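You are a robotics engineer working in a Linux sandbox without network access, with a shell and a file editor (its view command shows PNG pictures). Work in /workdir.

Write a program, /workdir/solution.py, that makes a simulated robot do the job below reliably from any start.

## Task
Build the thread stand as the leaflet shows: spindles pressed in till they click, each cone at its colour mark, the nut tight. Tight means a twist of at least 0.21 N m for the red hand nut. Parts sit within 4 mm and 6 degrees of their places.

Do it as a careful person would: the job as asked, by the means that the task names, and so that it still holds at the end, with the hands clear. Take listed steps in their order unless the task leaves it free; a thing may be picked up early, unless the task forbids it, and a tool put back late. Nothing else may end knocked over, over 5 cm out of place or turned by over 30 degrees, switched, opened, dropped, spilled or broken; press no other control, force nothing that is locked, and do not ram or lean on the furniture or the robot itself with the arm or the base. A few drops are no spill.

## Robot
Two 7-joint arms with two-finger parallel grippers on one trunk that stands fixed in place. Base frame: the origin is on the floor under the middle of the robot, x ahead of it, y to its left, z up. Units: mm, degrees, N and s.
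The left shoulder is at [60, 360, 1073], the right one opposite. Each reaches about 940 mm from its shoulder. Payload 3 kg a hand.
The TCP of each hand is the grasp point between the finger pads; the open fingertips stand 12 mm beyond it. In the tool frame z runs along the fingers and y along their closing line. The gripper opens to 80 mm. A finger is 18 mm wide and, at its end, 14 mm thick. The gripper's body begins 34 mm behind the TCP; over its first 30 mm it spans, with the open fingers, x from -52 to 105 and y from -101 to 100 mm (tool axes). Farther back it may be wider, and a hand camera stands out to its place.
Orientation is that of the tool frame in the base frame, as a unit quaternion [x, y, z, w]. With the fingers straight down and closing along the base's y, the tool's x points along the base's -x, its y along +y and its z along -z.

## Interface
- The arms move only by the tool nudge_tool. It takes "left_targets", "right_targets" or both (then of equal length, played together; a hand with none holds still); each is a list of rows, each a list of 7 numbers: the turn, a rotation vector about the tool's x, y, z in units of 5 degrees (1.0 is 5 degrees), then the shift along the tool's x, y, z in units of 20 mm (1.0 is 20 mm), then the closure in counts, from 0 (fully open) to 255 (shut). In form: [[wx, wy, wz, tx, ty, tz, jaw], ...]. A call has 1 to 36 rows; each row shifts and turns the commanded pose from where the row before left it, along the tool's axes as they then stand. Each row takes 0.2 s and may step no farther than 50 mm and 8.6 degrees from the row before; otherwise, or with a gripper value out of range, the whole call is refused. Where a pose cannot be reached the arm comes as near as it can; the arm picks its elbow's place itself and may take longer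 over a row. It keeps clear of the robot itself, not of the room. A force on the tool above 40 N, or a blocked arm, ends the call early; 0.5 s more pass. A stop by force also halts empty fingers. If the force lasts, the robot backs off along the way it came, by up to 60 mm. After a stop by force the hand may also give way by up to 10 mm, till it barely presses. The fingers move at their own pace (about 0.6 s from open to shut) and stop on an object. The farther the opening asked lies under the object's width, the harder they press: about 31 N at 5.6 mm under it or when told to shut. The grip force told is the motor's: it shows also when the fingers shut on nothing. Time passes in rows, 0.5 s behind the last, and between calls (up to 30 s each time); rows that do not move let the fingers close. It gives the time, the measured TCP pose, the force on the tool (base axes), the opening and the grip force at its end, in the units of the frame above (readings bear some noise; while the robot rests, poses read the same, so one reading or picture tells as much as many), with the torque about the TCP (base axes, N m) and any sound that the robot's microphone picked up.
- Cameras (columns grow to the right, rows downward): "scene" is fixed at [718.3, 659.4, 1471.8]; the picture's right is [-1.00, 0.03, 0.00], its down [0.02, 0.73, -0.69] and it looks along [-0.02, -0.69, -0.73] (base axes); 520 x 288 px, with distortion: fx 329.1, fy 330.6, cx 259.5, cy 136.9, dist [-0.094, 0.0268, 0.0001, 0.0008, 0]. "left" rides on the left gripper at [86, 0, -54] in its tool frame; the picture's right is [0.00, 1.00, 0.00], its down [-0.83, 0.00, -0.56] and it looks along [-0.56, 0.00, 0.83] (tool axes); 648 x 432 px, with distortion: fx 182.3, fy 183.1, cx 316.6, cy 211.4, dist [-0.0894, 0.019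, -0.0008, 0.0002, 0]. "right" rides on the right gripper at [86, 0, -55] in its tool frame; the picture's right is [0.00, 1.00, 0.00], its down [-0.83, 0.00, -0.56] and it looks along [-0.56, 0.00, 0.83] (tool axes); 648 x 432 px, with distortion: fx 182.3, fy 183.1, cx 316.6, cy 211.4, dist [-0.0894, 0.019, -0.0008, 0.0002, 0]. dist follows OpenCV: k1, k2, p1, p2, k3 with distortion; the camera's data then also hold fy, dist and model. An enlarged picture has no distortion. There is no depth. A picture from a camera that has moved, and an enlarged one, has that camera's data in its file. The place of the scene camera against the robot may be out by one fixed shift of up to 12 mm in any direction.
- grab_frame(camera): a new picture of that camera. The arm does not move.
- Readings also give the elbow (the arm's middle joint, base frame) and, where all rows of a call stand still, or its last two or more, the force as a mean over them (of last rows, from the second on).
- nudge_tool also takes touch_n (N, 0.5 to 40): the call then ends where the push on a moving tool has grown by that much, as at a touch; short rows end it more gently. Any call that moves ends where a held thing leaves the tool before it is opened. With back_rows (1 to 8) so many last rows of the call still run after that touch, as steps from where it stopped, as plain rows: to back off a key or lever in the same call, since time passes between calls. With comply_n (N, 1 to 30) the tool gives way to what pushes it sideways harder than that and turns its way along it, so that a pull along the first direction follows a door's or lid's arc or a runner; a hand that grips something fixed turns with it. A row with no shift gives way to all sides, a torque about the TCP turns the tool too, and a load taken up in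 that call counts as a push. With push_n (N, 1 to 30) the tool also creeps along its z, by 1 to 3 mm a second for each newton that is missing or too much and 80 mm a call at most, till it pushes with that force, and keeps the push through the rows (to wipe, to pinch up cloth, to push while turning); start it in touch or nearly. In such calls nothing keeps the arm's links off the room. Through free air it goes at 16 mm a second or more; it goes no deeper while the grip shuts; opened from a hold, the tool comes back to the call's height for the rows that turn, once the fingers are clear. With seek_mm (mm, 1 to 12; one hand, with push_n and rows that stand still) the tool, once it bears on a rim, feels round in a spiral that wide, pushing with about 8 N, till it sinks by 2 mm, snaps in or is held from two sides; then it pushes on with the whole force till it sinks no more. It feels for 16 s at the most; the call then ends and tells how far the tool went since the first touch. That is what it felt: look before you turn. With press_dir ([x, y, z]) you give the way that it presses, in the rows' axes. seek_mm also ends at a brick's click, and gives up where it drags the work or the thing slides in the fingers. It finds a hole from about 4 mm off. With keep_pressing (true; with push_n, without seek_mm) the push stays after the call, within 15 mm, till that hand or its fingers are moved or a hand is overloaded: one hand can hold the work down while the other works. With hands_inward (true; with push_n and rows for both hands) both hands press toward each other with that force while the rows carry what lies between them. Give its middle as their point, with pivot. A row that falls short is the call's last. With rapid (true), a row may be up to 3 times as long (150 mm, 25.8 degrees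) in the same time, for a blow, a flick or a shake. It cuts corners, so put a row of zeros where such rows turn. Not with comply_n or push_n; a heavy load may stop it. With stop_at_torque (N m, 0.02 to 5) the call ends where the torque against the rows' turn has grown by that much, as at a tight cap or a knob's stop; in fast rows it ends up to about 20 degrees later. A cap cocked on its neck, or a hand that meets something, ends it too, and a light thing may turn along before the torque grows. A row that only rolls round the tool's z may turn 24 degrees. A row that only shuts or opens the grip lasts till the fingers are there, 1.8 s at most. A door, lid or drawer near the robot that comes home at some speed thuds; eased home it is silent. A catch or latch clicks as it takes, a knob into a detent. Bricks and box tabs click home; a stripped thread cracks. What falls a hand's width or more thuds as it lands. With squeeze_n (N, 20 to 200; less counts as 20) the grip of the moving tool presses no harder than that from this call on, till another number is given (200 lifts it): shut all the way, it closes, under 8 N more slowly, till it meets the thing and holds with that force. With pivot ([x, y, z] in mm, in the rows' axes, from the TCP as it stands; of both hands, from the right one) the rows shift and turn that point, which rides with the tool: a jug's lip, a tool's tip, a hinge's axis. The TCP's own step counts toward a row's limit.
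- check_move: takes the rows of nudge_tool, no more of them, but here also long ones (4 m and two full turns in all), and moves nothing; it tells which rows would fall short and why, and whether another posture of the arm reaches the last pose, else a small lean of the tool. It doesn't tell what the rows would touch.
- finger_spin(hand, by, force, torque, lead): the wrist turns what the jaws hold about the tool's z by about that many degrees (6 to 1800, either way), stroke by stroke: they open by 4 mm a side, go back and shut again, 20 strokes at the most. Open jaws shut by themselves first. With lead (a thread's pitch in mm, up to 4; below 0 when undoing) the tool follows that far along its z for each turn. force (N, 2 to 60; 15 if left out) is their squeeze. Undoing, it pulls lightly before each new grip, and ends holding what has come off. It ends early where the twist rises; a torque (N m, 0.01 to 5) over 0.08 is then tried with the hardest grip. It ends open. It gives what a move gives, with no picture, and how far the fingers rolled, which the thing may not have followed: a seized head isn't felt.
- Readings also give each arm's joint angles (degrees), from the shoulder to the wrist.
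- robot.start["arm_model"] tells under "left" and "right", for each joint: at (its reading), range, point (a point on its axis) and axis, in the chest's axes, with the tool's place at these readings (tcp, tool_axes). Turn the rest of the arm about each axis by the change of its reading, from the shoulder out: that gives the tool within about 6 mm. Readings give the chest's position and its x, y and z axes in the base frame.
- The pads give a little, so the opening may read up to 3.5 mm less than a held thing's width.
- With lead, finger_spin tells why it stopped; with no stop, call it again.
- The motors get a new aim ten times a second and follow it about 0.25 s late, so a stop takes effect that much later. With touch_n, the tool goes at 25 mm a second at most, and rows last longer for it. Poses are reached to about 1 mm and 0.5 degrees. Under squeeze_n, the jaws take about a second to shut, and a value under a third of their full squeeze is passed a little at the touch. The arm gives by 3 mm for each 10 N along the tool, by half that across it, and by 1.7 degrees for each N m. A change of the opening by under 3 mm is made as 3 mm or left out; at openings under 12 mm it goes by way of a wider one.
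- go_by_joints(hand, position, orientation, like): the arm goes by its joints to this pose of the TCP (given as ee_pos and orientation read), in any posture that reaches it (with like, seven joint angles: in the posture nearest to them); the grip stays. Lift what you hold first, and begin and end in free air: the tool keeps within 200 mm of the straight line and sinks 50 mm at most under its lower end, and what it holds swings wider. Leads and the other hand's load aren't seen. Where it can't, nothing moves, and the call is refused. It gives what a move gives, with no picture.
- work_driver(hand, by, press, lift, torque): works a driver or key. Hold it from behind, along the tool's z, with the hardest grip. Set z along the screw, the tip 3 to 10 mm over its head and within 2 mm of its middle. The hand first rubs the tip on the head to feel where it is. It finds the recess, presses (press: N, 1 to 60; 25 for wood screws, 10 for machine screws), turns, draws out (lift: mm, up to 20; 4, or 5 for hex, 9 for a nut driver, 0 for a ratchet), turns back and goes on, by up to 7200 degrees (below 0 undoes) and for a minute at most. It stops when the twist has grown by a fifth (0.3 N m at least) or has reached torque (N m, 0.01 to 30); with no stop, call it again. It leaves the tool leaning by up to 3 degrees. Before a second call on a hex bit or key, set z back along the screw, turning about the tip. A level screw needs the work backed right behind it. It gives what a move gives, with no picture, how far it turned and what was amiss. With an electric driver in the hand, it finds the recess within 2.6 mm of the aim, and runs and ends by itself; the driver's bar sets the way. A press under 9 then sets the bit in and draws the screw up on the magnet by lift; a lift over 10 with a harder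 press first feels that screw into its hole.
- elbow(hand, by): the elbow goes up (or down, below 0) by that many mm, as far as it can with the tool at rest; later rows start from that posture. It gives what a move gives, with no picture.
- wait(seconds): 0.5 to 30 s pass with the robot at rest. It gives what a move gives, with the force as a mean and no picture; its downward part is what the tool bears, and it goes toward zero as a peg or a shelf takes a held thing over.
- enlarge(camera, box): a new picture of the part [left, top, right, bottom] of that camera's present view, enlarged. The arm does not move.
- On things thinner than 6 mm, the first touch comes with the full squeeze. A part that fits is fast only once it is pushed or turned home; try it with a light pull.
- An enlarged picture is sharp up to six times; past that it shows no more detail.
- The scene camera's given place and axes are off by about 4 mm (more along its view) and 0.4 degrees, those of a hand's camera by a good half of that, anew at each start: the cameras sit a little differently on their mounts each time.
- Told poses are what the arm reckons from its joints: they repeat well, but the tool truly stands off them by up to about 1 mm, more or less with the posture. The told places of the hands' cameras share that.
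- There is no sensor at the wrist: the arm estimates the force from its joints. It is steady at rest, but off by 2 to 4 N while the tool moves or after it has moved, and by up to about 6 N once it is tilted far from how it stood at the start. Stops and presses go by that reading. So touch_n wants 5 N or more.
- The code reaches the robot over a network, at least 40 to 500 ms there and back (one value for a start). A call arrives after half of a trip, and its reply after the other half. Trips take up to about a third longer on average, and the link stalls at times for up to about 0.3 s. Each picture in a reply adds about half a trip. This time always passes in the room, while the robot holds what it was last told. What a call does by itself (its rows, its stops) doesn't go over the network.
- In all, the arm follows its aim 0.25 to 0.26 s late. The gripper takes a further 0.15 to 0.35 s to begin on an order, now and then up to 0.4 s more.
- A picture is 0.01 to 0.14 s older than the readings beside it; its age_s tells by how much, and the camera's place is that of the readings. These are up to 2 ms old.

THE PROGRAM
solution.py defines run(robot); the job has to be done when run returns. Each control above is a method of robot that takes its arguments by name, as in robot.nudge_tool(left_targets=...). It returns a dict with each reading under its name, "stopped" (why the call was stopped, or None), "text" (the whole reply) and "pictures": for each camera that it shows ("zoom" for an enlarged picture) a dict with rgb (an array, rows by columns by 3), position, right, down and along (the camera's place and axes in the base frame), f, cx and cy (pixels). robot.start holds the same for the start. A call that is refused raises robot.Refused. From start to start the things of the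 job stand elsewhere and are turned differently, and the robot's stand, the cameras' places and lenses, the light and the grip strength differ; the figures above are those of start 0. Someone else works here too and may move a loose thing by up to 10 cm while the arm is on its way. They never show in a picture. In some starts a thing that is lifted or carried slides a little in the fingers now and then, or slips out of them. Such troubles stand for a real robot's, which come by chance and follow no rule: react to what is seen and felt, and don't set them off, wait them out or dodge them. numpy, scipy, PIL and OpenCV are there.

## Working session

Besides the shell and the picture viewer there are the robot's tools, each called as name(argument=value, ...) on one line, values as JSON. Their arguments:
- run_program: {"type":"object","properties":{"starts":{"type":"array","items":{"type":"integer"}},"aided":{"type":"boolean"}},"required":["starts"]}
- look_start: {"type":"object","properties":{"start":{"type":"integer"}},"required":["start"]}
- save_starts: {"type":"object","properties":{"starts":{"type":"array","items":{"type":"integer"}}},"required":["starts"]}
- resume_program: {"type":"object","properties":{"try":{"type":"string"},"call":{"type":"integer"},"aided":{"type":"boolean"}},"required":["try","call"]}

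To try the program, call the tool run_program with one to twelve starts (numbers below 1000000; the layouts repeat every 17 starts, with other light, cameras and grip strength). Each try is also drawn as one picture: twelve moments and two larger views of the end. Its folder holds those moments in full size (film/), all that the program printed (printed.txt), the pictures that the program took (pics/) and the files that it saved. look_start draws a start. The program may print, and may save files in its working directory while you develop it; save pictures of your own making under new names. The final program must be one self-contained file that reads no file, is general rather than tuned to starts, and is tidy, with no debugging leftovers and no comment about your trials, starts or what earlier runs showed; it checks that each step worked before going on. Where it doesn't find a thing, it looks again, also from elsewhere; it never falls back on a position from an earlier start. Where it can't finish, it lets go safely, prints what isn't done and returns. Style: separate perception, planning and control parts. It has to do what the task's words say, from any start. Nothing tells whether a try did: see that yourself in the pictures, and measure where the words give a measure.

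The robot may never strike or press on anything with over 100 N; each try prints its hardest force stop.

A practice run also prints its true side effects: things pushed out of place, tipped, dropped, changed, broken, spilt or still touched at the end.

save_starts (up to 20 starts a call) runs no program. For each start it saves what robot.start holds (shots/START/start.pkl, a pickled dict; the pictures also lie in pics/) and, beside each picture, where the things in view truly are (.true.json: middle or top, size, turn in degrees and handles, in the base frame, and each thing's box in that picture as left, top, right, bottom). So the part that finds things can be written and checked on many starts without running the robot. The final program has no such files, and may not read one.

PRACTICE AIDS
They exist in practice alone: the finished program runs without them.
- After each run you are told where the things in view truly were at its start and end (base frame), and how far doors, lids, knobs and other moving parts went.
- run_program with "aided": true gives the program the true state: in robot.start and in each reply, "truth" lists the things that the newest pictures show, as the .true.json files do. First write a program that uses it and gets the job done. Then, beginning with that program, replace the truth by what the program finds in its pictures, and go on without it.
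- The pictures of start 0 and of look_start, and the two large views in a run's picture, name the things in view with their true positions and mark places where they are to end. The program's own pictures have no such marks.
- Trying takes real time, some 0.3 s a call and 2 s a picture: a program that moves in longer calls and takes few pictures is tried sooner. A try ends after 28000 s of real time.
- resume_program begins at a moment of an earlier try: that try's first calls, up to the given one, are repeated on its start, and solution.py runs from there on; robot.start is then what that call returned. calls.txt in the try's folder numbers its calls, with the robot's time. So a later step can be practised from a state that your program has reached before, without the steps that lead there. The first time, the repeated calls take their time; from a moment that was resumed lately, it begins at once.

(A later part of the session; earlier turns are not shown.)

```bash
cd /workdir && sed -n 420,480p src/b_see.py; cat src/c_plan.py
```

```text
    """The loose parts in an area, surest first, less those that are only fitted ones seen askew."""
    def top(thing):
        return view.project(thing.point(z=HEIGHT[thing.kind]))

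    kinds = [kind for kind in COUNT if sum(thing.kind == kind for thing in fitted) < COUNT[kind]]
    found = find_bar(view) if "bar" in kinds else []
    for kind in ("spindle", "plate", "holder", "cone", "nut"):
        if kind in kinds:
            found += find_round(view, kind, area, TABLE + RACK_FLOOR * (kind == "spindle"))
    return [thing for thing, _ in sorted(found, key=lambda pair: -pair[1])
            if not any(other.kind == thing.kind and np.linalg.norm(top(other) - top(thing))
                       * view.pixel_size(other.place) < 20 for other in fitted)]


class Camera:
    """A hand's camera. Its pose on the hand is calibrated from the fingers and from parallax."""

    def __init__(self, robot, side):
        self.robot, self.side, self.wood = robot, side, 0.0
        self.place, self.axes = CAMERA_PLACE, CAMERA_AXES
        self.frame = View(robot.start["pictures"][side], CAMERA_PLACE, CAMERA_AXES)

    def view(self, picture, tcp, tool=None):
        if tool is None:
            tool = np.array([picture[axis] for axis in ("right", "down", "along")]).T @ CAMERA_AXES
        return View(picture, tcp + tool @ self.place, self.axes @ tool.T, self.wood)

    def wide(self, tcp):
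        return self.view(self.robot.grab_frame(camera=self.side)["pictures"][self.side], tcp)

    def enlarged(self, box):
        box = [float(edge) for edge in box]
        return self.robot.enlarge(camera=self.side, box=box)["pictures"]["zoom"]

    def close_up(self, points, tcp, tool=None):
        """An enlarged view that takes in these points of the tool frame."""
        pixels, size = self.frame.project(points), np.array(self.frame.tones.shape[1::-1])
        half = np.clip(((np.ptp(pixels, axis=0) / 2 + 16) / (3, 2)).max(), 18, 108) * np.array([3, 2])
        middle = np.clip((pixels.min(0) + pixels.max(0)) / 2, half, size - half)
        return self.view(self.enlarged([*(middle - half), *(middle + half)]), tcp, tool)

    def calibrate_on_fingers(self, opening):
        mount = find_mount(self.enlarged([205, 215, 429, 364]), opening)
        if mount:
            self.place, self.axes = mount
        return bool(mount)

    def calibrate_on_parallax(self, tool, climb, drift):
        """Corrects the tilt, given how far a fixed thing seemed to drift as the hand climbed."""
        turn = Rotation.from_rotvec(tool.inv().apply(np.cross(UP, drift) / climb))
        self.place, self.axes = turn.apply(self.place), turn.apply(self.axes)


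# ================================================================== planning
@dataclass(frozen=True)
class Handling:
    """How a kind of part is taken. A hold is the TCP's distance behind its axis and above its foot."""
    width: float
    opening: float
    holds: tuple
    leans: tuple = (20, 25, 30, 35, 40)
    faces: tuple = ()


HANDLING = {
    "spindle": Handling(10, 24, ((0, 76), (0, 88)), (25, 30, 35, 40, 50)),
    "plate": Handling(56, 69, ((1, 16.5), (4, 16.5))),
    "holder": Handling(29.5, 44, ((0, 26), (4, 26))),
    "cone": Handling(40, 56, ((0, 88), (0, 98))),
    "mast": Handling(16, 32, ((0, 168),), (40, 45), (0, 90, 180, 270)),
    "bar": Handling(22, 38, ((0, 17), (20, 17), (40, 17)), (20, 30, 35, 40), (90, 270)),
    "nut": Handling(30, 44, ((1, 17),), (30, 35, 40)),
}

# A fallen part is taken this far from its foot, by a hand that leans back and then tips it up.
RIGHTING_HOLDS = {"spindle": 72.0, "holder": 20.0, "cone": 80.0, "mast": 135.0}
RIGHTING_LEAN = -24.0

TABLE_PRISM = (700, 0, 0, 900, 900, 0, TABLE - 3)


def sag(kind):
    """How far a part may slide down in the fingers and still be held."""
    return 30.0 if HEIGHT[kind] > 50 else 4.0


def headroom(balls, obstacles, margins):
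    """How far each set of balls (x, y, z, radius) must rise to clear the obstacles by each margin."""
    need, lowest = np.zeros((len(margins), len(balls))), balls[..., 2] - balls[..., 3]
    rows, columns = np.nonzero(lowest < obstacles[:, 6].max() + max(margins))
    balls, lowest = balls[rows, columns], lowest[rows, columns]
    for prism in obstacles:
        low = np.flatnonzero(lowest < prism[6] + max(margins))
        distance = np.maximum(side_distance(balls[low], prism), 0)
        for lifts, margin in zip(need, margins):
            slack = (balls[low, 3] + margin) ** 2 - distance ** 2
            over = low[slack > 0]
            np.maximum.at(lifts, rows[over], prism[6] + np.sqrt(slack[slack > 0]) - balls[over, 2])
    return need


def hand_balls(opening):
    """The hand as points and balls (x, y, z, radius) in the tool frame."""
    balls = [(90, 0, -66, 20), (66, 0, -75, 8), (54, 0, -80, 8), (42, 0, -85, 8),
             (0, 0, -135, 46), (0, 0, -170, 50), (0, 0, -207, 55)]
    for z, x, part, side in itertools.product(range(12, -31, -7), (-9, 0, 9), (0, 0.5, 1), (1, -1)):
        balls.append((x, side * (opening / 2 + part * np.interp(z, (-23, -6), (26, 14.5))), z, 0))
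    for z, y in itertools.product((-36, -46, -58, -72, -88, -106), np.linspace(-101, 101, 31)):
        half = np.interp(z, (-106, -36), (31, 18.5))
        balls += [(x, y, z, 0) for x in np.linspace(-half, half, 6 if z == -36 else 2)]
    balls += [(*corner, 0) for corner in itertools.product(
        (-28, -40, -52), (-16, -8, 0, 8, 16), (-46, -58, -70, -82))]
    return np.array(balls, float)


class Linkage:
    """The kinematics of one arm, for telling beforehand what it can reach."""

    def __init__(self, start, side, pose):
        model, chest = start["arm_model"][side], np.array(start["chest axes"], float)
        self.joints = np.array(model["point"]) @ chest + start["chest position"]
        self.axes = np.array(model["axis"]) @ chest
        self.rest, self.rest_pose = np.array(model["at"], float), pose
        self.low, self.high = np.array(model["range"], float).T

    def azimuth(self, poses):
        return bearing(poses[..., :3] - self.joints[0])

    def forward(self, angles):
        """Joint places, joint axes, TCP and tool axes for rows of joint angles."""
        turn, shift = np.tile(np.eye(3), (len(angles), 1, 1)), np.zeros((len(angles), 3))
        joints, axes = [], []
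        for joint, axis, change in zip(self.joints, self.axes, np.radians(angles - self.rest).T):
            joints.append(turn @ joint + shift)
            axes.append(turn @ axis)
            turn = turn @ Rotation.from_rotvec(np.outer(change, axis)).as_matrix()
            shift = joints[-1] - turn @ joint
        return (np.stack(joints, 1), np.stack(axes, 1), turn @ self.rest_pose[:3] + shift,
                turn @ attitude(self.rest_pose).as_matrix())

    def solve(self, poses):
        """For each pose, with the elbow up: the strain of the posture (inf out of reach), its angles."""
        swing = self.azimuth(poses) - self.azimuth(self.rest_pose)
        angles = np.tile([0.0, 35.0, 0.0, 85.0, 0.0, 35.0, 0.0], (len(poses), 1))
        angles[:, 0] = self.rest[0] + self.axes[0, 2] * swing
        angles[:, 6] = self.rest[6] + self.axes[6, 2] * (poses[:, 3] - self.rest_pose[3] - swing)
        wanted, elbow_up = attitude(poses).as_matrix(), 0.02 * np.eye(7)[[2] * len(poses), None]
        low, high = self.low + (5, 5, 5, 32, 5, 5, 5), self.high - 5
        for _ in range(30):
            stiffness = np.where((angles < low) | (angles > high), 0.3, 1e-3)
            angles = np.clip(angles, low, high)
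            joints, axes, tcp, tool = self.forward(angles)
            twist = Rotation.from_matrix(wanted @ tool.swapaxes(1, 2)).as_rotvec()
            miss = np.c_[(poses[:, :3] - tcp) / 300, twist, -0.02 * np.radians(angles[:, 2])]
            slopes = np.concatenate([np.cross(axes, tcp[:, None] - joints) / 300, axes], 2)
            slopes = np.concatenate([slopes, elbow_up.swapaxes(1, 2)], 2)
            step = np.linalg.solve(slopes @ slopes.swapaxes(1, 2) + stiffness[:, None] * np.eye(7),
                                   slopes @ miss[..., None])[..., 0]
            angles = angles + np.clip(np.degrees(step), -20, 20)
        room = np.minimum(angles - low, high - angles)
        strain = 0.3 * np.maximum((12, 12, 12, 22, 12, 12, 12) - room, 0).sum(1)
        strain += 0.05 * np.abs(angles[:, 2]) + 0.15 * np.maximum(5 - angles[:, 1], 0)
        return np.where(np.abs(miss[:, :6]).max(1) < 0.004, strain, np.inf), angles

    def body(self, poses, angles, opening):
        """The hand, wrist and forearm at each pose, as balls in the base frame."""
        hand, joints = hand_balls(opening), self.forward(angles)[0]
        places = hand[:, :3] @ attitude(poses).as_matrix().swapaxes(1, 2) + poses[:, None, :3]
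        forearm = np.stack([joints[:, 5] + t * (joints[:, 3] - joints[:, 5])
                            for t in (0, 0.25, 0.5)], 1)
        radii = np.tile(np.r_[hand[:, 3], 70, 70, 60], (len(poses), 1))
        return np.dstack([np.concatenate([places, forearm], 1), radii])


@dataclass(frozen=True)
class Grip:
    side: str
    lean: float
    behind: float
    above: float

    def pose(self, place, yaw):
        return np.r_[place + self.above * UP - self.behind * heading(yaw), yaw, self.lean]

    def place(self, pose):
        return pose[:3] - self.above * UP + self.behind * heading(pose[3])


def hand_yaws(linkage, thing, faces):
    """The yaws at which a hand may hold a thing by these faces, or by any side if it has none."""
    if faces:
        return [thing.yaw + face + turn for face in faces
                for turn in (-720, -360, 0, 360) if abs(thing.yaw + face + turn) < 330]
    azimuth = linkage.azimuth(thing.place)
    return [thing.yaw + 5.0 * (round((azimuth - thing.yaw) / 5) + step) for step in range(-16, 17)]


def rate_poses(linkage, poses, opening, obstacles, rise):
    """The cost of being at each pose and rising from there, and how much higher the hand has room."""
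    cost, angles = linkage.solve(poses)
    usable, lift = np.isfinite(cost), np.full(len(poses), np.inf)
    if usable.any():
        poses = poses[usable]
        tight, roomy, wide = headroom(linkage.body(poses, angles[usable], opening), obstacles, (3.5, 7, 14))
        cost[usable] = (np.maximum(cost[usable], linkage.solve(shifted(poses, rise * UP))[0])
                        + 0.12 * tight + 2.0 * (roomy > tight + 4) + 1.0 * (wide > tight + 11)
                        + 0.015 * np.abs(poses[:, 3] - linkage.azimuth(poses))
                        + 0.04 * np.maximum(np.abs(poses[:, 1] - linkage.joints[0, 1]) - 540, 0))
        lift[usable] = tight
    return cost, lift


def rate_grips(linkage, side, thing, obstacles, rise, drop=0.0, handling=None):
    """The best way for each grip to be at a thing and rise from there: grip -> (cost, pose).

    Where the hand finds no room, it may stay up to drop mm higher.
    """
    handling, best = handling or HANDLING[thing.kind], {}
    options = [(Grip(side, lean, *hold), yaw) for lean in handling.leans
               for hold in handling.holds for yaw in hand_yaws(linkage, thing, handling.faces)]
    poses = np.array([grip.pose(thing.place, yaw) for grip, yaw in options])
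    costs, lifts = rate_poses(linkage, poses, handling.opening, obstacles, rise)
    for (grip, _), pose, cost, lift in zip(options, poses, costs, lifts):
        cost += 0.1 * abs(grip.behind) + 0.5 * handling.holds.index((grip.behind, grip.above))
        if lift <= drop and cost < best.get(grip, (np.inf,))[0]:
            best[grip] = (cost, shifted(pose, lift * UP))
    return best


@dataclass
class Goal:
    """Where a part is to stand, and how it gets there.

    Its foot meets the stand at the height mouth, the guide is what to sight before that,
    and the part may be let go up to drop mm above its seat.
    """
    thing: Thing
    mouth: float
    guide: Thing = None
    drop: float = 0.0


@dataclass
class Transfer:
    thing: Thing
    goal: Goal
    grip: Grip
    pick: np.ndarray
    release: np.ndarray
    opening: float = 0.0


class Scene:
    """What is known to lie about, and what has been fitted to the base."""

    def __init__(self):
        self.base = self.rack = self.leaflet = self.racked_mast = None
        self.loose, self.fallen, self.fitted, self.marks = [], [], [], {}

    def parts(self, kind, colour=""):
        return [thing for thing in self.loose + self.fallen if (thing.kind, thing.colour) == (kind, colour)]

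    def lacks(self, kind, colour):
        known = sum((thing.part, thing.colour) == (kind, colour) for thing in self.things())
        return known < (1 if colour else COUNT[kind])

    def still_to_fit(self):
        counts = {kind: count - sum(thing.kind == kind for thing in self.fitted) for kind, count in COUNT.items()}
        return [f"{count} {kind}{'s' * (count > 1)}" for kind, count in counts.items() if count]

    def things(self):
        return [*filter(None, (self.base, self.rack, self.leaflet)), *self.fitted, *self.loose, *self.fallen]

    def obstacles(self, without=None):
        return prisms([thing for thing in self.things() if thing is not without])

    def in_rack(self, place):
        return any(apart(place, self.rack.point(y=hole * RACK_PITCH)) < 5 for hole in range(-2, 3))

    def bed(self, thing):
        """Gives a fallen part the height and slope at which it rests on what lies under it."""
        spans, slopes = np.linspace(-0.45, 0.45, 31) * HEIGHT[thing.part], np.linspace(-0.6, 0.6, 25)
        points = thing.place + np.outer(spans, heading(thing.yaw))
        floor = np.max([np.where(side_distance(points, prism) < 1e-9, prism[6], TABLE)
                        for prism in self.obstacles(thing)], axis=0)
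        middles = (floor - np.outer(slopes, spans)).max(1)
        best = (middles + np.abs(slopes)).argmin()
        thing.place[2], thing.slope = middles[best], slopes[best]
        return thing

    def notice(self, found, view, area):
        """Takes in what a view shows. A part found in a new place replaces one that it misses."""
        confirmed = []
        for thing in found:
            if thing.kind == "spindle" and self.rack and not self.in_rack(thing.place):
                continue
            known = [other for other in self.parts(thing.kind, thing.colour)
                     if apart(other.place, thing.place) < 10]
            if known:
                known[0].place = thing.place
                known[0].yaw = thing.yaw if thing.kind == "bar" else known[0].yaw
            else:
                self.loose.append(thing)
            confirmed += known or [thing]
        for thing in confirmed:
            kin = [other for other in self.loose + self.fitted if other.name == thing.name]
            missed = [other for other in self.parts(thing.kind, thing.colour)
                      if other not in confirmed and within(other.place, area)
                      and view.shows(other.point(z=HEIGHT[other.kind]))]
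            if missed and len(kin) > (1 if thing.colour else COUNT[thing.kind]):
                self.loose.remove(missed[0])

    def set_rack(self, rack, parts):
        self.rack, self.racked_mast = rack, copy.deepcopy(parts[0])
        self.loose = [thing for thing in self.loose if thing.kind != "spindle"] + parts

    def move_base(self, base, marks):
        if self.base and apart(base.place, self.base.place) < 3 and abs(base.yaw - self.base.yaw) < 1:
            return
        for thing in self.fitted:
            thing.place = base.point(*turned(thing.place - self.base.place, -self.base.yaw))
            thing.yaw += base.yaw - self.base.yaw
        self.base, self.marks = base, self.marks or marks

    def goal(self, kind, station, colour=""):
        def on_base(kind, z, colour=""):
            return Thing(kind, self.base.point(ROW_X, station, z), self.base.yaw, colour)

        if kind == "spindle":
            return Goal(on_base(kind, SPINDLE_LOOSE), TABLE + BOSS_TOP, on_base("boss", 0))
        if kind == "mast":
            return Goal(on_base(kind, MAST_HOME), TABLE + SOCKET_TOP, on_base("socket", 0))
        if kind in ("bar", "nut"):
            seat = MAST_HOME + BAR_SEAT + (HEIGHT["bar"] if kind == "nut" else 0)
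            return Goal(on_base(kind, seat), TABLE + MAST_HOME + HEIGHT["mast"],
                        on_base("mast", MAST_HOME), 8.0 if kind == "nut" else 0.0)
        seat = BOSS_TOP + (0 if kind == "plate" else HEIGHT["plate"])
        return Goal(on_base(kind, seat, colour), TABLE + SPINDLE_HOME + HEIGHT["spindle"],
                    on_base("spindle", SPINDLE_HOME), 20.0 if kind == "cone" else 55.0)

    def resting_places(self, kind, area=(570, 750, -200, 201)):
        """Goals where a part can be left for a new grip, roomiest first."""
        if kind == "spindle":
            goals = [self.goal(kind, station) for station in sorted(STATIONS, key=abs)]
            return [goal for goal in goals if all(apart(goal.thing.place, thing.place) > 10
                                                  for thing in self.fitted + self.loose)]
        return [Goal(Thing(kind, spot), TABLE) for spot in self.free_spots(area, HANDLING[kind].width / 2 + 6)]

    def free_spots(self, area, least_room):
        spots = level_grid(area, TABLE, 10.0).reshape(-1, 3)
        room = np.min([side_distance(spots, prism) for prism in self.obstacles()], 0)
        merit, found = np.minimum(room, 65 + least_room) - 0.04 * np.abs(spots[:, 1]), []
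        merit[room < least_room] = -np.inf
        while len(found) < 12 and np.isfinite(merit.max()):
            found.append(spots[merit.argmax()])
            merit[np.linalg.norm(spots - found[-1], axis=1) < 40] = -np.inf
        return found


def plan_transfer(scene, linkages, things, goal):
    """The easiest way to take one of the things to the goal with one hand, or None."""
    best, least = None, np.inf
    for side, linkage in linkages.items():
        releases = rate_grips(linkage, side, goal.thing, scene.obstacles(),
                              goal.mouth - goal.thing.place[2] + 15 + sag(goal.thing.kind), goal.drop)
        for thing in things if releases else ():
            picks = rate_grips(linkage, side, thing, scene.obstacles(thing), 70)
            for grip in [grip for grip in picks if grip in releases]:
                if picks[grip][0] + releases[grip][0] < least:
                    least = picks[grip][0] + releases[grip][0]
                    best = Transfer(thing, goal, grip, picks[grip][1], releases[grip][1])
    return best


def plan_next(scene, linkages, things, goal):
    """A transfer to the goal, or else to a place from which a second one gets there."""
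    transfer = things and plan_transfer(scene, linkages, things, goal)
    for rest in () if transfer or not things else scene.resting_places(goal.thing.kind):
        if plan_transfer(scene, linkages, [rest.thing], goal):
            transfer = plan_transfer(scene, linkages, things, rest)
            if transfer:
                break
    return transfer


def righting_pick(scene, linkage, thing):
    """The cost and pose for taking a fallen part so that the hand can tip it upright."""
    s = RIGHTING_HOLDS[thing.part]
    place = thing.point(s - HEIGHT[thing.part] / 2, 0.0, max(radius_at(thing.part, s), LOWEST_TCP))
    poses = np.array([(*place, yaw, RIGHTING_LEAN) for yaw in hand_yaws(linkage, thing, (0,))])
    obstacles = np.vstack([scene.obstacles(thing), TABLE_PRISM])
    costs, lifts = rate_poses(linkage, poses, HANDLING[thing.part].opening, obstacles, 100)
    costs[(lifts > 2) | (abs(thing.slope) > 0.01)] = np.inf
    return costs.min(), poses[costs.argmin()]


def plan_righting(scene, linkages, thing):
    """A transfer that stands a fallen part up at a resting place, or None."""
    kind, best, least = thing.part, None, 14.0
    usual, obstacles = HANDLING[kind], np.vstack([scene.obstacles(thing), TABLE_PRISM])
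    steep = Handling(usual.width, usual.opening, ((0, RIGHTING_HOLDS[kind]),),
                     (RIGHTING_LEAN + 90 + TAPERS[kind][1],), usual.faces)
    goals = scene.resting_places(kind, (570, 880, -400, 401))
    for side, linkage in linkages.items():
        pick_cost, pick = righting_pick(scene, linkage, thing)
        for goal in goals if pick_cost < least else ():
            releases = rate_grips(linkage, side, goal.thing, obstacles, 60, 22 * (kind == "holder"), steep)
            for grip, (cost, release) in releases.items():
                cost += pick_cost + 0.01 * abs(release[3] - pick[3])
                if cost < least:
                    best, least = Transfer(thing, goal, grip, pick, release, usual.opening), cost
    return best


def fetching_picks(scene, linkage, side, thing):
    """Ways to take a fallen part as it lies, easiest first: (cost, grip, pose, opening, face).

    The hand may stand askew, as the part turns into line when the fingers close.
    """
    kind, found = thing.part, []
    obstacles = np.vstack([scene.obstacles(), TABLE_PRISM])
    for skew, along, spare in itertools.product((0, 20, -20, 38, -38, 52, -52), (0, 0.25, -0.25), (32, 18)):
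        s = HEIGHT[kind] * (0.5 + along)
        slant, radius = np.radians(abs(skew)), radius_at(kind, s)
        opening = 2 * radius / np.cos(slant) + 18 * np.tan(slant) + spare
        if opening > 80 or (along and kind == "holder"):
            continue
        height = max(radius + 5, LOWEST_TCP)
        place = thing.point(along * HEIGHT[kind], 0.0, height)
        poses = np.array([(*place, yaw, lean) for lean in (0, 15, 30, 45)
                          for yaw in hand_yaws(linkage, thing, (skew, 180 + skew))])
        for pose, cost, lift in zip(poses, *rate_poses(linkage, poses, opening, obstacles, 100)):
            face = 180 * (abs(wrap(pose[3] - thing.yaw)) > 90)
            grip = Grip(side, pose[4], along * HEIGHT[kind] * (1 if face else -1), height)
            if lift <= 2 and cost < 14:
                found.append((cost + 0.07 * abs(skew) + 4 * abs(along) - 0.1 * spare, grip, pose, opening, face))
    return sorted(found, key=lambda way: way[0])


def plan_fetch(scene, linkages, thing):
    """A transfer that lays a fallen part down where it can be stood up, or None."""
    ways = sorted((way for side, linkage in linkages.items()
                   for way in fetching_picks(scene, linkage, side, thing)[:6]), key=lambda way: way[0])
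    others = copy.copy(scene)
    others.fallen = [other for other in scene.fallen if other is not thing]
    spots = others.free_spots((560, 760, -400, 401), TAPERS[thing.part][0] + 12) if ways else ()
    yaws = sorted(range(-135, 181, 45), key=lambda yaw: abs(wrap(yaw - thing.yaw)))
    for yaw, spot in itertools.product(yaws, spots):
        laid = Thing(thing.kind, spot, yaw, thing.colour)
        outline = spot + turned(underside(thing.kind), yaw)
        if (min(side_distance(outline, prism).min() for prism in others.obstacles()) < 12
                or outline[:, 0].min() < WORK_AREA[0] + 15
                or min(righting_pick(others, linkage, laid)[0] for linkage in linkages.values()) > 6
                or not plan_righting(others, linkages, laid)):
            continue
        for _, grip, pick, opening, face in ways:
            same = Handling(0, HANDLING[thing.part].opening + 10, ((grip.behind, grip.above),), (grip.lean,), (face,))
            release = rate_grips(linkages[grip.side], grip.side, laid, others.obstacles(), 100, 0, same).get(grip)
            if release and release[0] < 8 and abs(release[1][3] - pick[3]) < 200:
                return Transfer(thing, Goal(laid, TABLE), grip, pick, release[1], opening)
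    return None


def has_room(scene, linkage, pose, thing):
    """Whether the open hand at a pose is clear of all but the thing that it is to take."""
    body = linkage.body(pose[None], linkage.solve(pose[None])[1], HANDLING[thing.kind].opening)
    return not headroom(body, scene.obstacles(thing), (0.5,)).any()


def overhead(place, height, yaw, lean):
    """The pose with the TCP at a height and the camera straight over a place."""
    pose = np.r_[place[:2], height, yaw, lean]
    return shifted(pose, -attitude(pose).apply(CAMERA_PLACE) * (1, 1, 0))


def plan_look(linkage, place, height):
    """The easiest pose with the camera straight over a place, or as near to that as the arm gets."""
    azimuth = linkage.azimuth(place)
    poses = np.array([overhead(place - short * heading(azimuth), height, azimuth + turn, lean)
                      for short in range(0, 201, 40) for lean in (35, 25, 45, 15, 5) for turn in (0, 25, -25)])
    strain = np.maximum(linkage.solve(poses)[0], linkage.solve(shifted(poses, (1060 - height) * UP))[0] - 3)
    return poses[np.argmin(strain + 0.1 * np.arange(len(poses)) + 5 * (np.arange(len(poses)) // 15))]


def waypoints(start, stops, pace, turn_pace):
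    """Poses along straight lines through the stops, with a pause before each line."""
    path = []
    for a, b in zip([start, *stops], stops):
        count = int(max(np.linalg.norm(b[:3] - a[:3]) / pace, np.hypot(*(b - a)[3:]) / turn_pace)) + 1
        path += [a] + [a + (b - a) * (step + 1) / count for step in range(count)]


def nearest(path, pose):
    """The pose on a path that is nearest to the given one."""
    steps = np.diff(path, axis=0)
    parts = np.clip(((pose - path[:-1]) * steps).sum(1) / ((steps ** 2).sum(1) + 1e-9), 0, 1)
    feet = path[:-1] + parts[:, None] * steps
    return feet[np.linalg.norm(feet - pose, axis=1).argmin()]


def stroke_range(linkage, poses):
    """The first and last index of the longest run of poses that the arm reaches with ease."""
    easy = np.r_[False, linkage.solve(poses)[0] < 6, False]
    starts, ends = np.flatnonzero(np.diff(easy)).reshape(-1, 2).T
    return max(zip(starts, ends - 1), key=lambda run: run[1] - run[0], default=(0, 0))


def safe_height(scene, linkage, poses, opening, cargo=None, doubt=100.0, without=None, extra=()):
    """How high the TCP must be for the hand and its cargo to be clear at all these poses.

    Things on the table count wider by the doubt, as they may have been moved since they were seen.
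    """
    body = linkage.body(poses, linkage.solve(poses)[1], opening)
    if cargo is not None:
        places = cargo @ attitude(poses).as_matrix().swapaxes(1, 2) + poses[:, None, :3]
        body = np.concatenate([body, np.dstack([places, np.zeros(places.shape[:2])])], 1)
    movable = [thing for thing in scene.loose + scene.fallen
               if thing.place[2] < TABLE + 1 and thing is not without]
    obstacles = np.vstack([scene.obstacles(), prisms(extra), prisms(movable, swell=doubt)])
    return float((poses[:, 2] + headroom(body, obstacles, (12.0,))[0]).max())


def plan_route(scene, linkage, start, end, opening, cargo, extra):
    """Stops on a way up, across and down. A wide turn is made about a wrist that has room for it."""
    stops = np.array([start, end])
    if abs(end[3] - start[3]) > 100:
        wrist = np.array([630.0, 0.55 * linkage.joints[0, 1], 0.0])
        turns = np.linspace(start, end, int(abs(end[3] - start[3]) / 45) + 2)[:, 3:]
        stops = np.array([start, *((*(wrist + WRIST_TO_TCP * np.sin(np.radians(lean)) * heading(yaw)),
                                    yaw, lean) for yaw, lean in turns), end])
    stops[:, 2] = start[2]
    poses = waypoints(stops[0], stops, 12.0, 5.0)
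    stops[:, 2] = safe_height(scene, linkage, poses, opening, cargo, extra=extra)
    stops[1:, 2] = max(stops[0, 2], end[2])
    return [*stops, end]
```

```bash
cd /workdir && cat src/d_arm.py; cat dev/tail.py; cat tmp/drops.py
```

```text
# ================================================================== control
class Trouble(Exception):
    """A step did not work; another try may."""


class Lost(Exception):
    """The job cannot go on."""


class Arm:
    """Moves one hand. It keeps the pose wanted last, the pose commanded and the pose measured."""

    def __init__(self, robot, side):
        self.robot, self.side, self.outward = robot, side, 1 if side == "left" else -1
        self.opening, self.hold, self.clicked = 80.0, None, False
        self.read(robot.start, 180.0 * self.outward)
        self.command(self.pose)
        self.linkage = Linkage(robot.start, side, self.pose)
        self.camera = Camera(robot, side)

    def read(self, reply, near_yaw):
        self.rotation = Rotation.from_quat(reply[f"{self.side}_orientation"])
        x, y, z = self.rotation.as_matrix().T
        self.pose = np.r_[reply[f"{self.side}_ee_pos"], near_yaw + wrap(bearing(y) + 90 - near_yaw),
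                          np.degrees(np.arctan2(x[2], -z[2]))]
        self.force = np.array(reply[f"{self.side}_wrist_force"])
        self.twist = reply[f"{self.side}_torque"][2]
        self.gap, self.joints = reply[f"{self.side}_finger_gap"], reply[f"{self.side}_joint angles"]
        self.clicked |= bool(re.search("heard:.*(snap|click)", reply["text"]))

    def own(self, pose):
        """A pose of the left hand, mirrored if this is the right one."""
        return np.array(pose) * (1, self.outward, 1, self.outward, 1)

    def command(self, pose):
        self.wanted, self.commanded = pose, (pose[:3], attitude(pose))

    def rows(self, path):
        rows, (place, rotation) = [], self.commanded
        for pose, turned_to in zip(path, attitude(path)):
            step = np.r_[(rotation.inv() * turned_to).as_rotvec(degrees=True) / 5,
                         rotation.inv().apply(pose[:3] - place) / 20]
            rows.append([*step.round(6).tolist(), 255 * (1 - self.opening / 80)])
            place, rotation = pose[:3], turned_to
        return {f"{self.side}_targets": rows}

    def follow(self, *stops, pace=35.0, turn_pace=7.0, rest=1, **guards):
        """Goes through the stops, pace mm a row. Returns whether it got through unstopped."""
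        return self.play(waypoints(self.wanted, stops, pace, turn_pace), rest, **guards)

    def play(self, path, rest=1, **guards):
        path = np.vstack([path, *[path[-1]] * rest])
        for part in np.array_split(path, (len(path) + 35) // 36):
            reply = self.robot.nudge_tool(**self.rows(part), **guards)
            self.read(reply, part[len(part) // 2, 3])
            stopped = reply["stopped"] or "out of reach" in reply["text"]
            if "row's line" in reply["text"]:
                self.command(nearest(np.vstack([self.wanted, part]), self.pose))
            else:
                self.command(self.pose if stopped else part[-1])
            if "left the tool" in reply["text"]:
                self.grip(self.opening)
            if self.hold and self.gap < 4:
                raise Trouble(f"the {self.hold.thing.name} slipped out of the fingers")
            if stopped:
                return False
        return True

    def move(self, *stops, **options):
        """Goes through free air; a steady miss of the end is made good in the moves that follow."""
        if not self.follow(*stops, **options):
            raise Trouble("the hand was stopped on its way")
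        miss = self.pose - self.wanted
        if np.any(np.abs(miss) > (15, 15, 15, 5, 5)):
            self.command(self.pose)
            raise Trouble("the hand fell short of its place")
        trust = np.where(np.abs(miss) > (1.2, 1.2, 1.2, 0.7, 0.7), 0.8, 0.35)
        self.commanded = (self.wanted + trust * miss)[:3], Rotation.from_rotvec(
            trust[3:].max() * (self.rotation * self.commanded[1].inv()).as_rotvec()) * self.commanded[1]

    def take_posture(self, pose):
        """Goes to a pose by the joints, in the posture that the plans count on."""
        angles = self.linkage.solve(pose[None])[1][0]
        self.read(self.robot.go_by_joints(hand=self.side, position=pose[:3].tolist(), like=angles.tolist(),
                                          orientation=attitude(pose).as_quat().tolist()), pose[3])
        self.command(pose)

    def settle(self, pose, point=np.zeros(3), slack=0.7):
        """Goes to a pose until a point of the tool frame is over where that pose puts it."""
        place = pose[:3] + attitude(pose).apply(point)
        for _ in range(3):
            self.move(pose, pace=10.0)
            if apart(self.locate(point), place) < slack + 0.004 * np.linalg.norm(point):
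                break

    def lower(self, height, touch=6.0, pace=2.5):
        """Goes straight down to a TCP height. Returns False where it meets something before."""
        bottom, before = np.r_[self.wanted[:2], height, self.wanted[3:]], np.inf
        while not self.follow(bottom, pace=pace, touch_n=touch):
            if before - self.pose[2] < 1.5 or self.pose[2] < height + 1:
                return False
            before = self.pose[2]
        return True

    def rise(self, by, pace=10.0):
        self.move(np.r_[self.wanted[:2], self.pose[2] + by, self.wanted[3:]], pace=pace)

    def grip(self, opening):
        self.opening = opening
        row = [0.0] * 6 + [255 * (1 - opening / 80)]
        self.read(self.robot.nudge_tool(**{f"{self.side}_targets": [row]}), self.pose[3])

    def locate(self, point):
        return self.pose[:3] + self.rotation.apply(point)

    def in_tool(self, points):
        return self.rotation.inv().apply(points - self.pose[:3])

    def wide(self):
        return self.camera.wide(self.pose[:3])

    def sight(self, thing, reach=6.0, sinks=(), behind=(), turn=3.0):
        """The thing as a close-up shows it near where it is expected, or None."""
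        view = self.camera.close_up(self.in_tool(extent(thing, sinks)), self.pose[:3])
        return recognise(view, thing, reach, sinks, behind, turn)

    def sight_fallen(self, guess):
        reach = HEIGHT[guess.part] / 2 + 12
        points = guess.place + turned([(x, y, 0) for x in (-reach, reach) for y in (-30, 30)], guess.yaw)
        return recognise_fallen(self.camera.close_up(self.in_tool(points), self.pose[:3]), guess)

    def sight_held(self, thing, lean, reach, sinks=()):
        """The like for a held thing, in the frame of a hand at the origin with that lean."""
        tool = attitude((0, 0, 0, 0, lean))
        points = tool.inv().apply(extent(thing, sinks))
        return recognise(self.camera.close_up(points, np.zeros(3), tool.as_matrix()), thing, reach, sinks)




# ======== DEV HARNESS
import pickle,time,traceback,os,sys
np.set_printoptions(precision=1,suppress=True,linewidth=200)
LOG=open('log.txt','w'); VIEWS=[]; STATE={'calls':0,'truth':None,'time':0}
def log(*a): print(*a,file=LOG,flush=True)
_print=print
def print(*a,**k):
    if 'file' in k: _print(*a,**k)
    else: _print('!!',*a,file=LOG,flush=True); ONLY and 'LOST' not in a or _print(*a)
class Spy:
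    def __init__(s,r): s.r=r; s.start=r.start; s.Refused=r.Refused
    def __getattr__(s,n):
        f=getattr(s.r,n)
        def g(**k):
            o=f(**k); STATE['calls']+=1; STATE['time']=o.get('time',STATE['time'])
            if o.get('truth'): STATE['truth']=o['truth']
            return o
        return g
def _wrap(cls,name,after=None,before=None):
    f=getattr(cls,name)
    def g(s,*a,**k):
        if before: before(s,*a,**k)
        r=f(s,*a,**k)
        if after: after(s,r,*a,**k)
        return r
    setattr(cls,name,g)
def _extra(t): return [l.replace('the force on the tool changed by as much as was asked','touch').replace('the commanded pose now','cmd')[:130] for l in t.split('\n') if not (l.startswith(('left','right','chest','time')) and ': ' in l and (l.split(': ')[1][:1] in '[-0123456789'))]
def _pl(f):
    def g(s,p,*a,**k):
        try: return f(s,p,*a,**k)
        finally: _plog(s,0,p,*a,**k)
    return g
Arm.play=_pl(Arm.play)
_plog=(lambda s,r,p,*a,**k: log('   ',STATE['calls'],s.side[0],p[-1],'e',s.pose-p[-1],'F',s.force,'T',s.twist,'g',s.gap,'q%d,%d'%tuple(s.joints[1:3]),'touch' if 'touch_n' in k else '',_extra(s.text) or ''))
_wrap(Arm,'grip',lambda s,r,o: log('   ',STATE['calls'],s.side[0],'grip',o,s.gap,s.pose,'F',s.force,'T',s.twist,_extra(s.text) or ''))
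def _tr(th):
    T=[t for t in STATE['truth'] or [] if (th.colour or {'boss':'base','socket':'base','stud':'mast'}.get(th.kind,th.kind)) in t['name'] and apart(t['centre'],th.place)<(30 if th.kind not in('boss',) else 140)]
    return [(t['centre'][:2],t['foot_top_z'],t['yaw'],t['tilt']) for t in T]
_fo=fit_outline
def fit_outline(*a,**k):
    r=_fo(*a,**k); STATE['q']=r[2]; STATE.setdefault('qs',[]).append(r); return r
_rec=recognise
def recognise(view,thing,reach,rise=(),behind=(),turn=3.0):
    STATE['qs']=[]; r=_rec(view,thing,reach,rise,behind,turn); VIEWS[-1]['thing']=dict(thing.__dict__); VIEWS[-1]['rise']=rise
    if r: STATE['q']=[x[2] for x in STATE['qs'] if x[0] is r.place][0]
    log('  see',len(VIEWS)-1,thing.name,thing.place,'d',r.place-thing.place if r else None,'yaw %.1f'%r.yaw if r else '','q %.2f'%STATE['q'],_tr(thing)); return r
VF=open('views.pkl','wb')
def _flush():
    if VIEWS and VIEWS[-1]: pickle.dump(VIEWS[-1],VF); VF.flush(); VIEWS[-1]=None
def _held(s,r,th,*a,**k):
    h=s.hold
    for t in STATE['truth'] or []:
        if h.thing.kind in t['name'] and np.linalg.norm(t['centre']-s.pose[:3])<(110 if h.thing.kind=='mast' else 60) and (h.thing.kind=='cone')==('thread cone' in t['name']):
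            log('  held',t['name'],'true centre in hand frame',turned(t['centre']-s.pose[:3],-s.pose[3]),'model',attitude((0,0,0,0,s.pose[4])).apply(h.foot)+HEIGHT[h.thing.kind]/2*UP,'tilt',t['tilt'])
_wrap(Arm,'sight_held',_held)
def _lost(s):
    log('RECOVER',[(t['name'],t['centre'],t['yaw'],t['tilt']) for t in STATE['truth'] or [] if t['tilt']>3 and 'leaflet' not in t['name']])
_wrap(Builder,'recover',lambda s,r,a: _lost(s))
_wrap(Builder,'take_fallen',before=lambda s,arm,t: log('NOTE take',t.thing.name,t.grip,t.pick,'->',t.goal.thing.kind,t.release,round(t.opening)))
_wrap(Builder,'put_back',before=lambda s,arm: log('NOTE put back'))
_rf=recognise_fallen
def recognise_fallen(view,g):
    STATE['qs']=[]; r=_rf(view,g); VIEWS[-1]['guess']=dict(g.__dict__)
    log('NOTE fallen',len(VIEWS)-1,g.name,(r or g).place,round((r or g).yaw),'q %.2f'%max(x[2] for x in STATE['qs']),bool(r),[(t['centre'],t['yaw'],t['tilt']) for t in STATE['truth'] or [] if t['tilt']>20 and g.part in t['name']]); return r
SAB={}
_play=Arm.play
def _sab(s,path,rest=1,**k):
    if s.hold and s.hold.in_sight and SAB.get(s.hold.thing.kind) and len(path)>9 and np.ptp(path[:,:2],axis=0).max()>60:
        SAB[s.hold.thing.kind]-=1; rng=np.random.default_rng(int(s.pose[0]*10)); n=rng.integers(4,len(path)-2)
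        _play(s,path[:n],0); h,s.hold=s.hold,None; s.follow(s.wanted+(0,0,0,0,-25),rest=0); s.grip(s.gap+25); s.grip(0.0); s.hold=h; log('NOTE sabotage',s.pose); raise Trouble('dropped')
    return _play(s,path,rest,**k)
Arm.play=_sab
_take=Builder.take
def _slide(s,arm,thing,pose):
    if SAB.get('slide '+thing.kind):
        d=SAB['slide '+thing.kind].pop(0); log('NOTE slide',d); thing=Thing(thing.kind,thing.place+d*UP,thing.yaw,thing.colour); pose=shifted(pose,d*UP)
    return _take(s,arm,thing,pose)
Builder.take=_slide
_wrap(Arm,'take_posture',lambda s,r,p: log('NOTE posture',s.side,s.joints,s.pose-p))
_read=Arm.read
def _rd(s,reply,y): s.text=reply['text']; _read(s,reply,y)
Arm.read=_rd
def _keep(s,v,picture,tcp,tool=None):
    _flush(); p=dict(picture); p['rgb']=cv2.imencode('.png',p['rgb'])[1]
    VIEWS.append(dict(pic=p,origin=v.origin,axes=v.axes,wood=s.wood,tcp=tcp,truth=STATE['truth'],side=s.side,call=STATE['calls']))
_wrap(Camera,'view',_keep)
_wrap(Camera,'calibrate_on_parallax',lambda s,r,t,c,d: log('  parallax',d,c,s.place))
_wrap(Builder,'pick',before=lambda s,arm,t: log('PICK',t.thing.name,t.thing.place,t.grip,t.pick,'->',t.release))
_wrap(Builder,'survey',lambda s,r,*a,**k: log('  survey',len(VIEWS)-1,' '.join('%s%d'%(k[0],sum(t.kind==k for t in s.scene.loose)) for k in COUNT)))
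def _save(b,i):
    d=dict(step=i,scene=b.scene,arms={k:({n:v for n,v in a.__dict__.items() if n not in('robot','camera')},{n:v for n,v in a.camera.__dict__.items() if n!='robot'}) for k,a in b.arms.items()})
    pickle.dump(_plain(d),open('state_%02d.pkl'%i,'wb')); log('STEP',i,'calls',STATE['calls'],'time',STATE['time'])
def _plain(o):
    if isinstance(o,(Thing,Scene,Linkage,View,Hold,Grip)): return ('@',type(o).__name__,_plain(o.__dict__))
    if isinstance(o,dict): return {k:_plain(v) for k,v in o.items()}
    if type(o) in(list,tuple): return type(o)(_plain(v) for v in o)
    return o
def _rich(o):
    if type(o) is tuple and len(o)==3 and isinstance(o[0],str) and o[0]=='@':
        r=object.__new__(globals()[o[1]]); r.__dict__.update(_rich(o[2])); return r
    if isinstance(o,dict): return {k:_rich(v) for k,v in o.items()}
    if type(o) in(list,tuple): return type(o)(_rich(v) for v in o)
    return o
def _load(robot,blob):
    d=_rich(pickle.loads(blob)); b=object.__new__(Builder); b.robot=robot; b.underway=False; b.scene=d['scene']; b.arms={}
    for k,(a,c) in d['arms'].items():
        arm=object.__new__(Arm); arm.__dict__.update(a); arm.robot=robot; arm.camera=object.__new__(Camera); arm.camera.__dict__.update(c); arm.camera.robot=robot; b.arms[k]=arm
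    b.linkages={k:a.linkage for k,a in b.arms.items()}
    return b,d['step']
def run(robot):
    robot=Spy(robot); t0=time.time()
    try:
        if RESUME: b,first=_load(robot,open(RESUME,'rb').read())
        else: b=Builder(robot); b.get_ready(); first=0
        for i,step in enumerate(b.steps()):
            if i<first or (ONLY and i not in ONLY): continue
            _save(b,i); log('====',step)
            try: b.fit(*step)
            except Lost as e:
                print('LOST',e)
                if not ONLY or i<4: raise
                b.withdraw(); b.underway=False
        _save(b,19)
        if 'extra' in globals(): extra(b)
        else: b.withdraw(); b.robot.grab_frame(camera='scene'); log('FINAL',[(t['name'],t['centre'],t['yaw'],t['tilt']) for t in STATE['truth'] or [] if re.search('bar|mast|nut|base',t['name'])])
    except Exception:
        log(traceback.format_exc()); _print(traceback.format_exc().split('\n')[-2][-100:])
        try:
            for a in b.arms.values(): a.wide()
            robot.grab_frame(camera='scene'); log([(t['name'],t['centre'],t['tilt']) for t in STATE['truth'] if t['tilt']>3])
        except Exception: pass
    finally:
        _flush(); log('END',STATE['calls'],STATE['time'],'real',round(time.time()-t0),'cpu',round(time.process_time()))
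def _fit(s,kind,station=0.0,colour=''):
    sc=s.scene; goal=sc.goal(kind,station,colour); tr=plan_next(sc,s.linkages,sc.parts(kind,colour),goal)
    arm=s.use(tr.grip.side)
    try: s.pick(arm,tr)
    except Trouble as e: log('skip',e); return
    goal=tr.goal; hold=arm.hold; yaw=tr.release[3]
    arm.rise(45.0,pace=6.0)
    pose=hold.pose(np.r_[goal.thing.place[:2],goal.mouth+42]+turned((-27,0,0),yaw),yaw)
    pose[2]=safe_height(sc,arm.linkage,pose[None],arm.gap,hold.cargo(),0.0)
    route=plan_route(sc,arm.linkage,arm.pose,pose,arm.gap,hold.cargo(),())
    path=waypoints(arm.wanted,route,25.0,6.0)[:36]; rng=np.random.default_rng(int(arm.pose[0]*100+arm.pose[1]*10)); n=rng.integers(1,len(path)-3)
    k=f'{arm.side}_targets'; rows=arm.rows(path[:n+5])[k]
    for r in rows[n:]: r[6]=255*(1-18/80)
    arm.hold=None; arm.read(s.robot.nudge_tool(**{k:rows}),yaw); arm.command(arm.pose); arm.opening=18.0; at=arm.pose.copy()
    s.robot.wait(seconds=6.0); arm.rise(30); s.park(arm); S={}
    for box in ([60,20,260,100],[230,20,430,100],[60,100,260,220],[230,100,430,220]):
        s.robot.enlarge(camera='scene',box=box)
        S.update({tuple(t['centre']):(t['yaw'],t['tilt']) for t in STATE['truth'] if t['name']=='spindle'})
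    log('DROP',at,{k:v for k,v in S.items() if v[1]>3 or not sc.in_rack(k)})
Builder.fit=_fit
```

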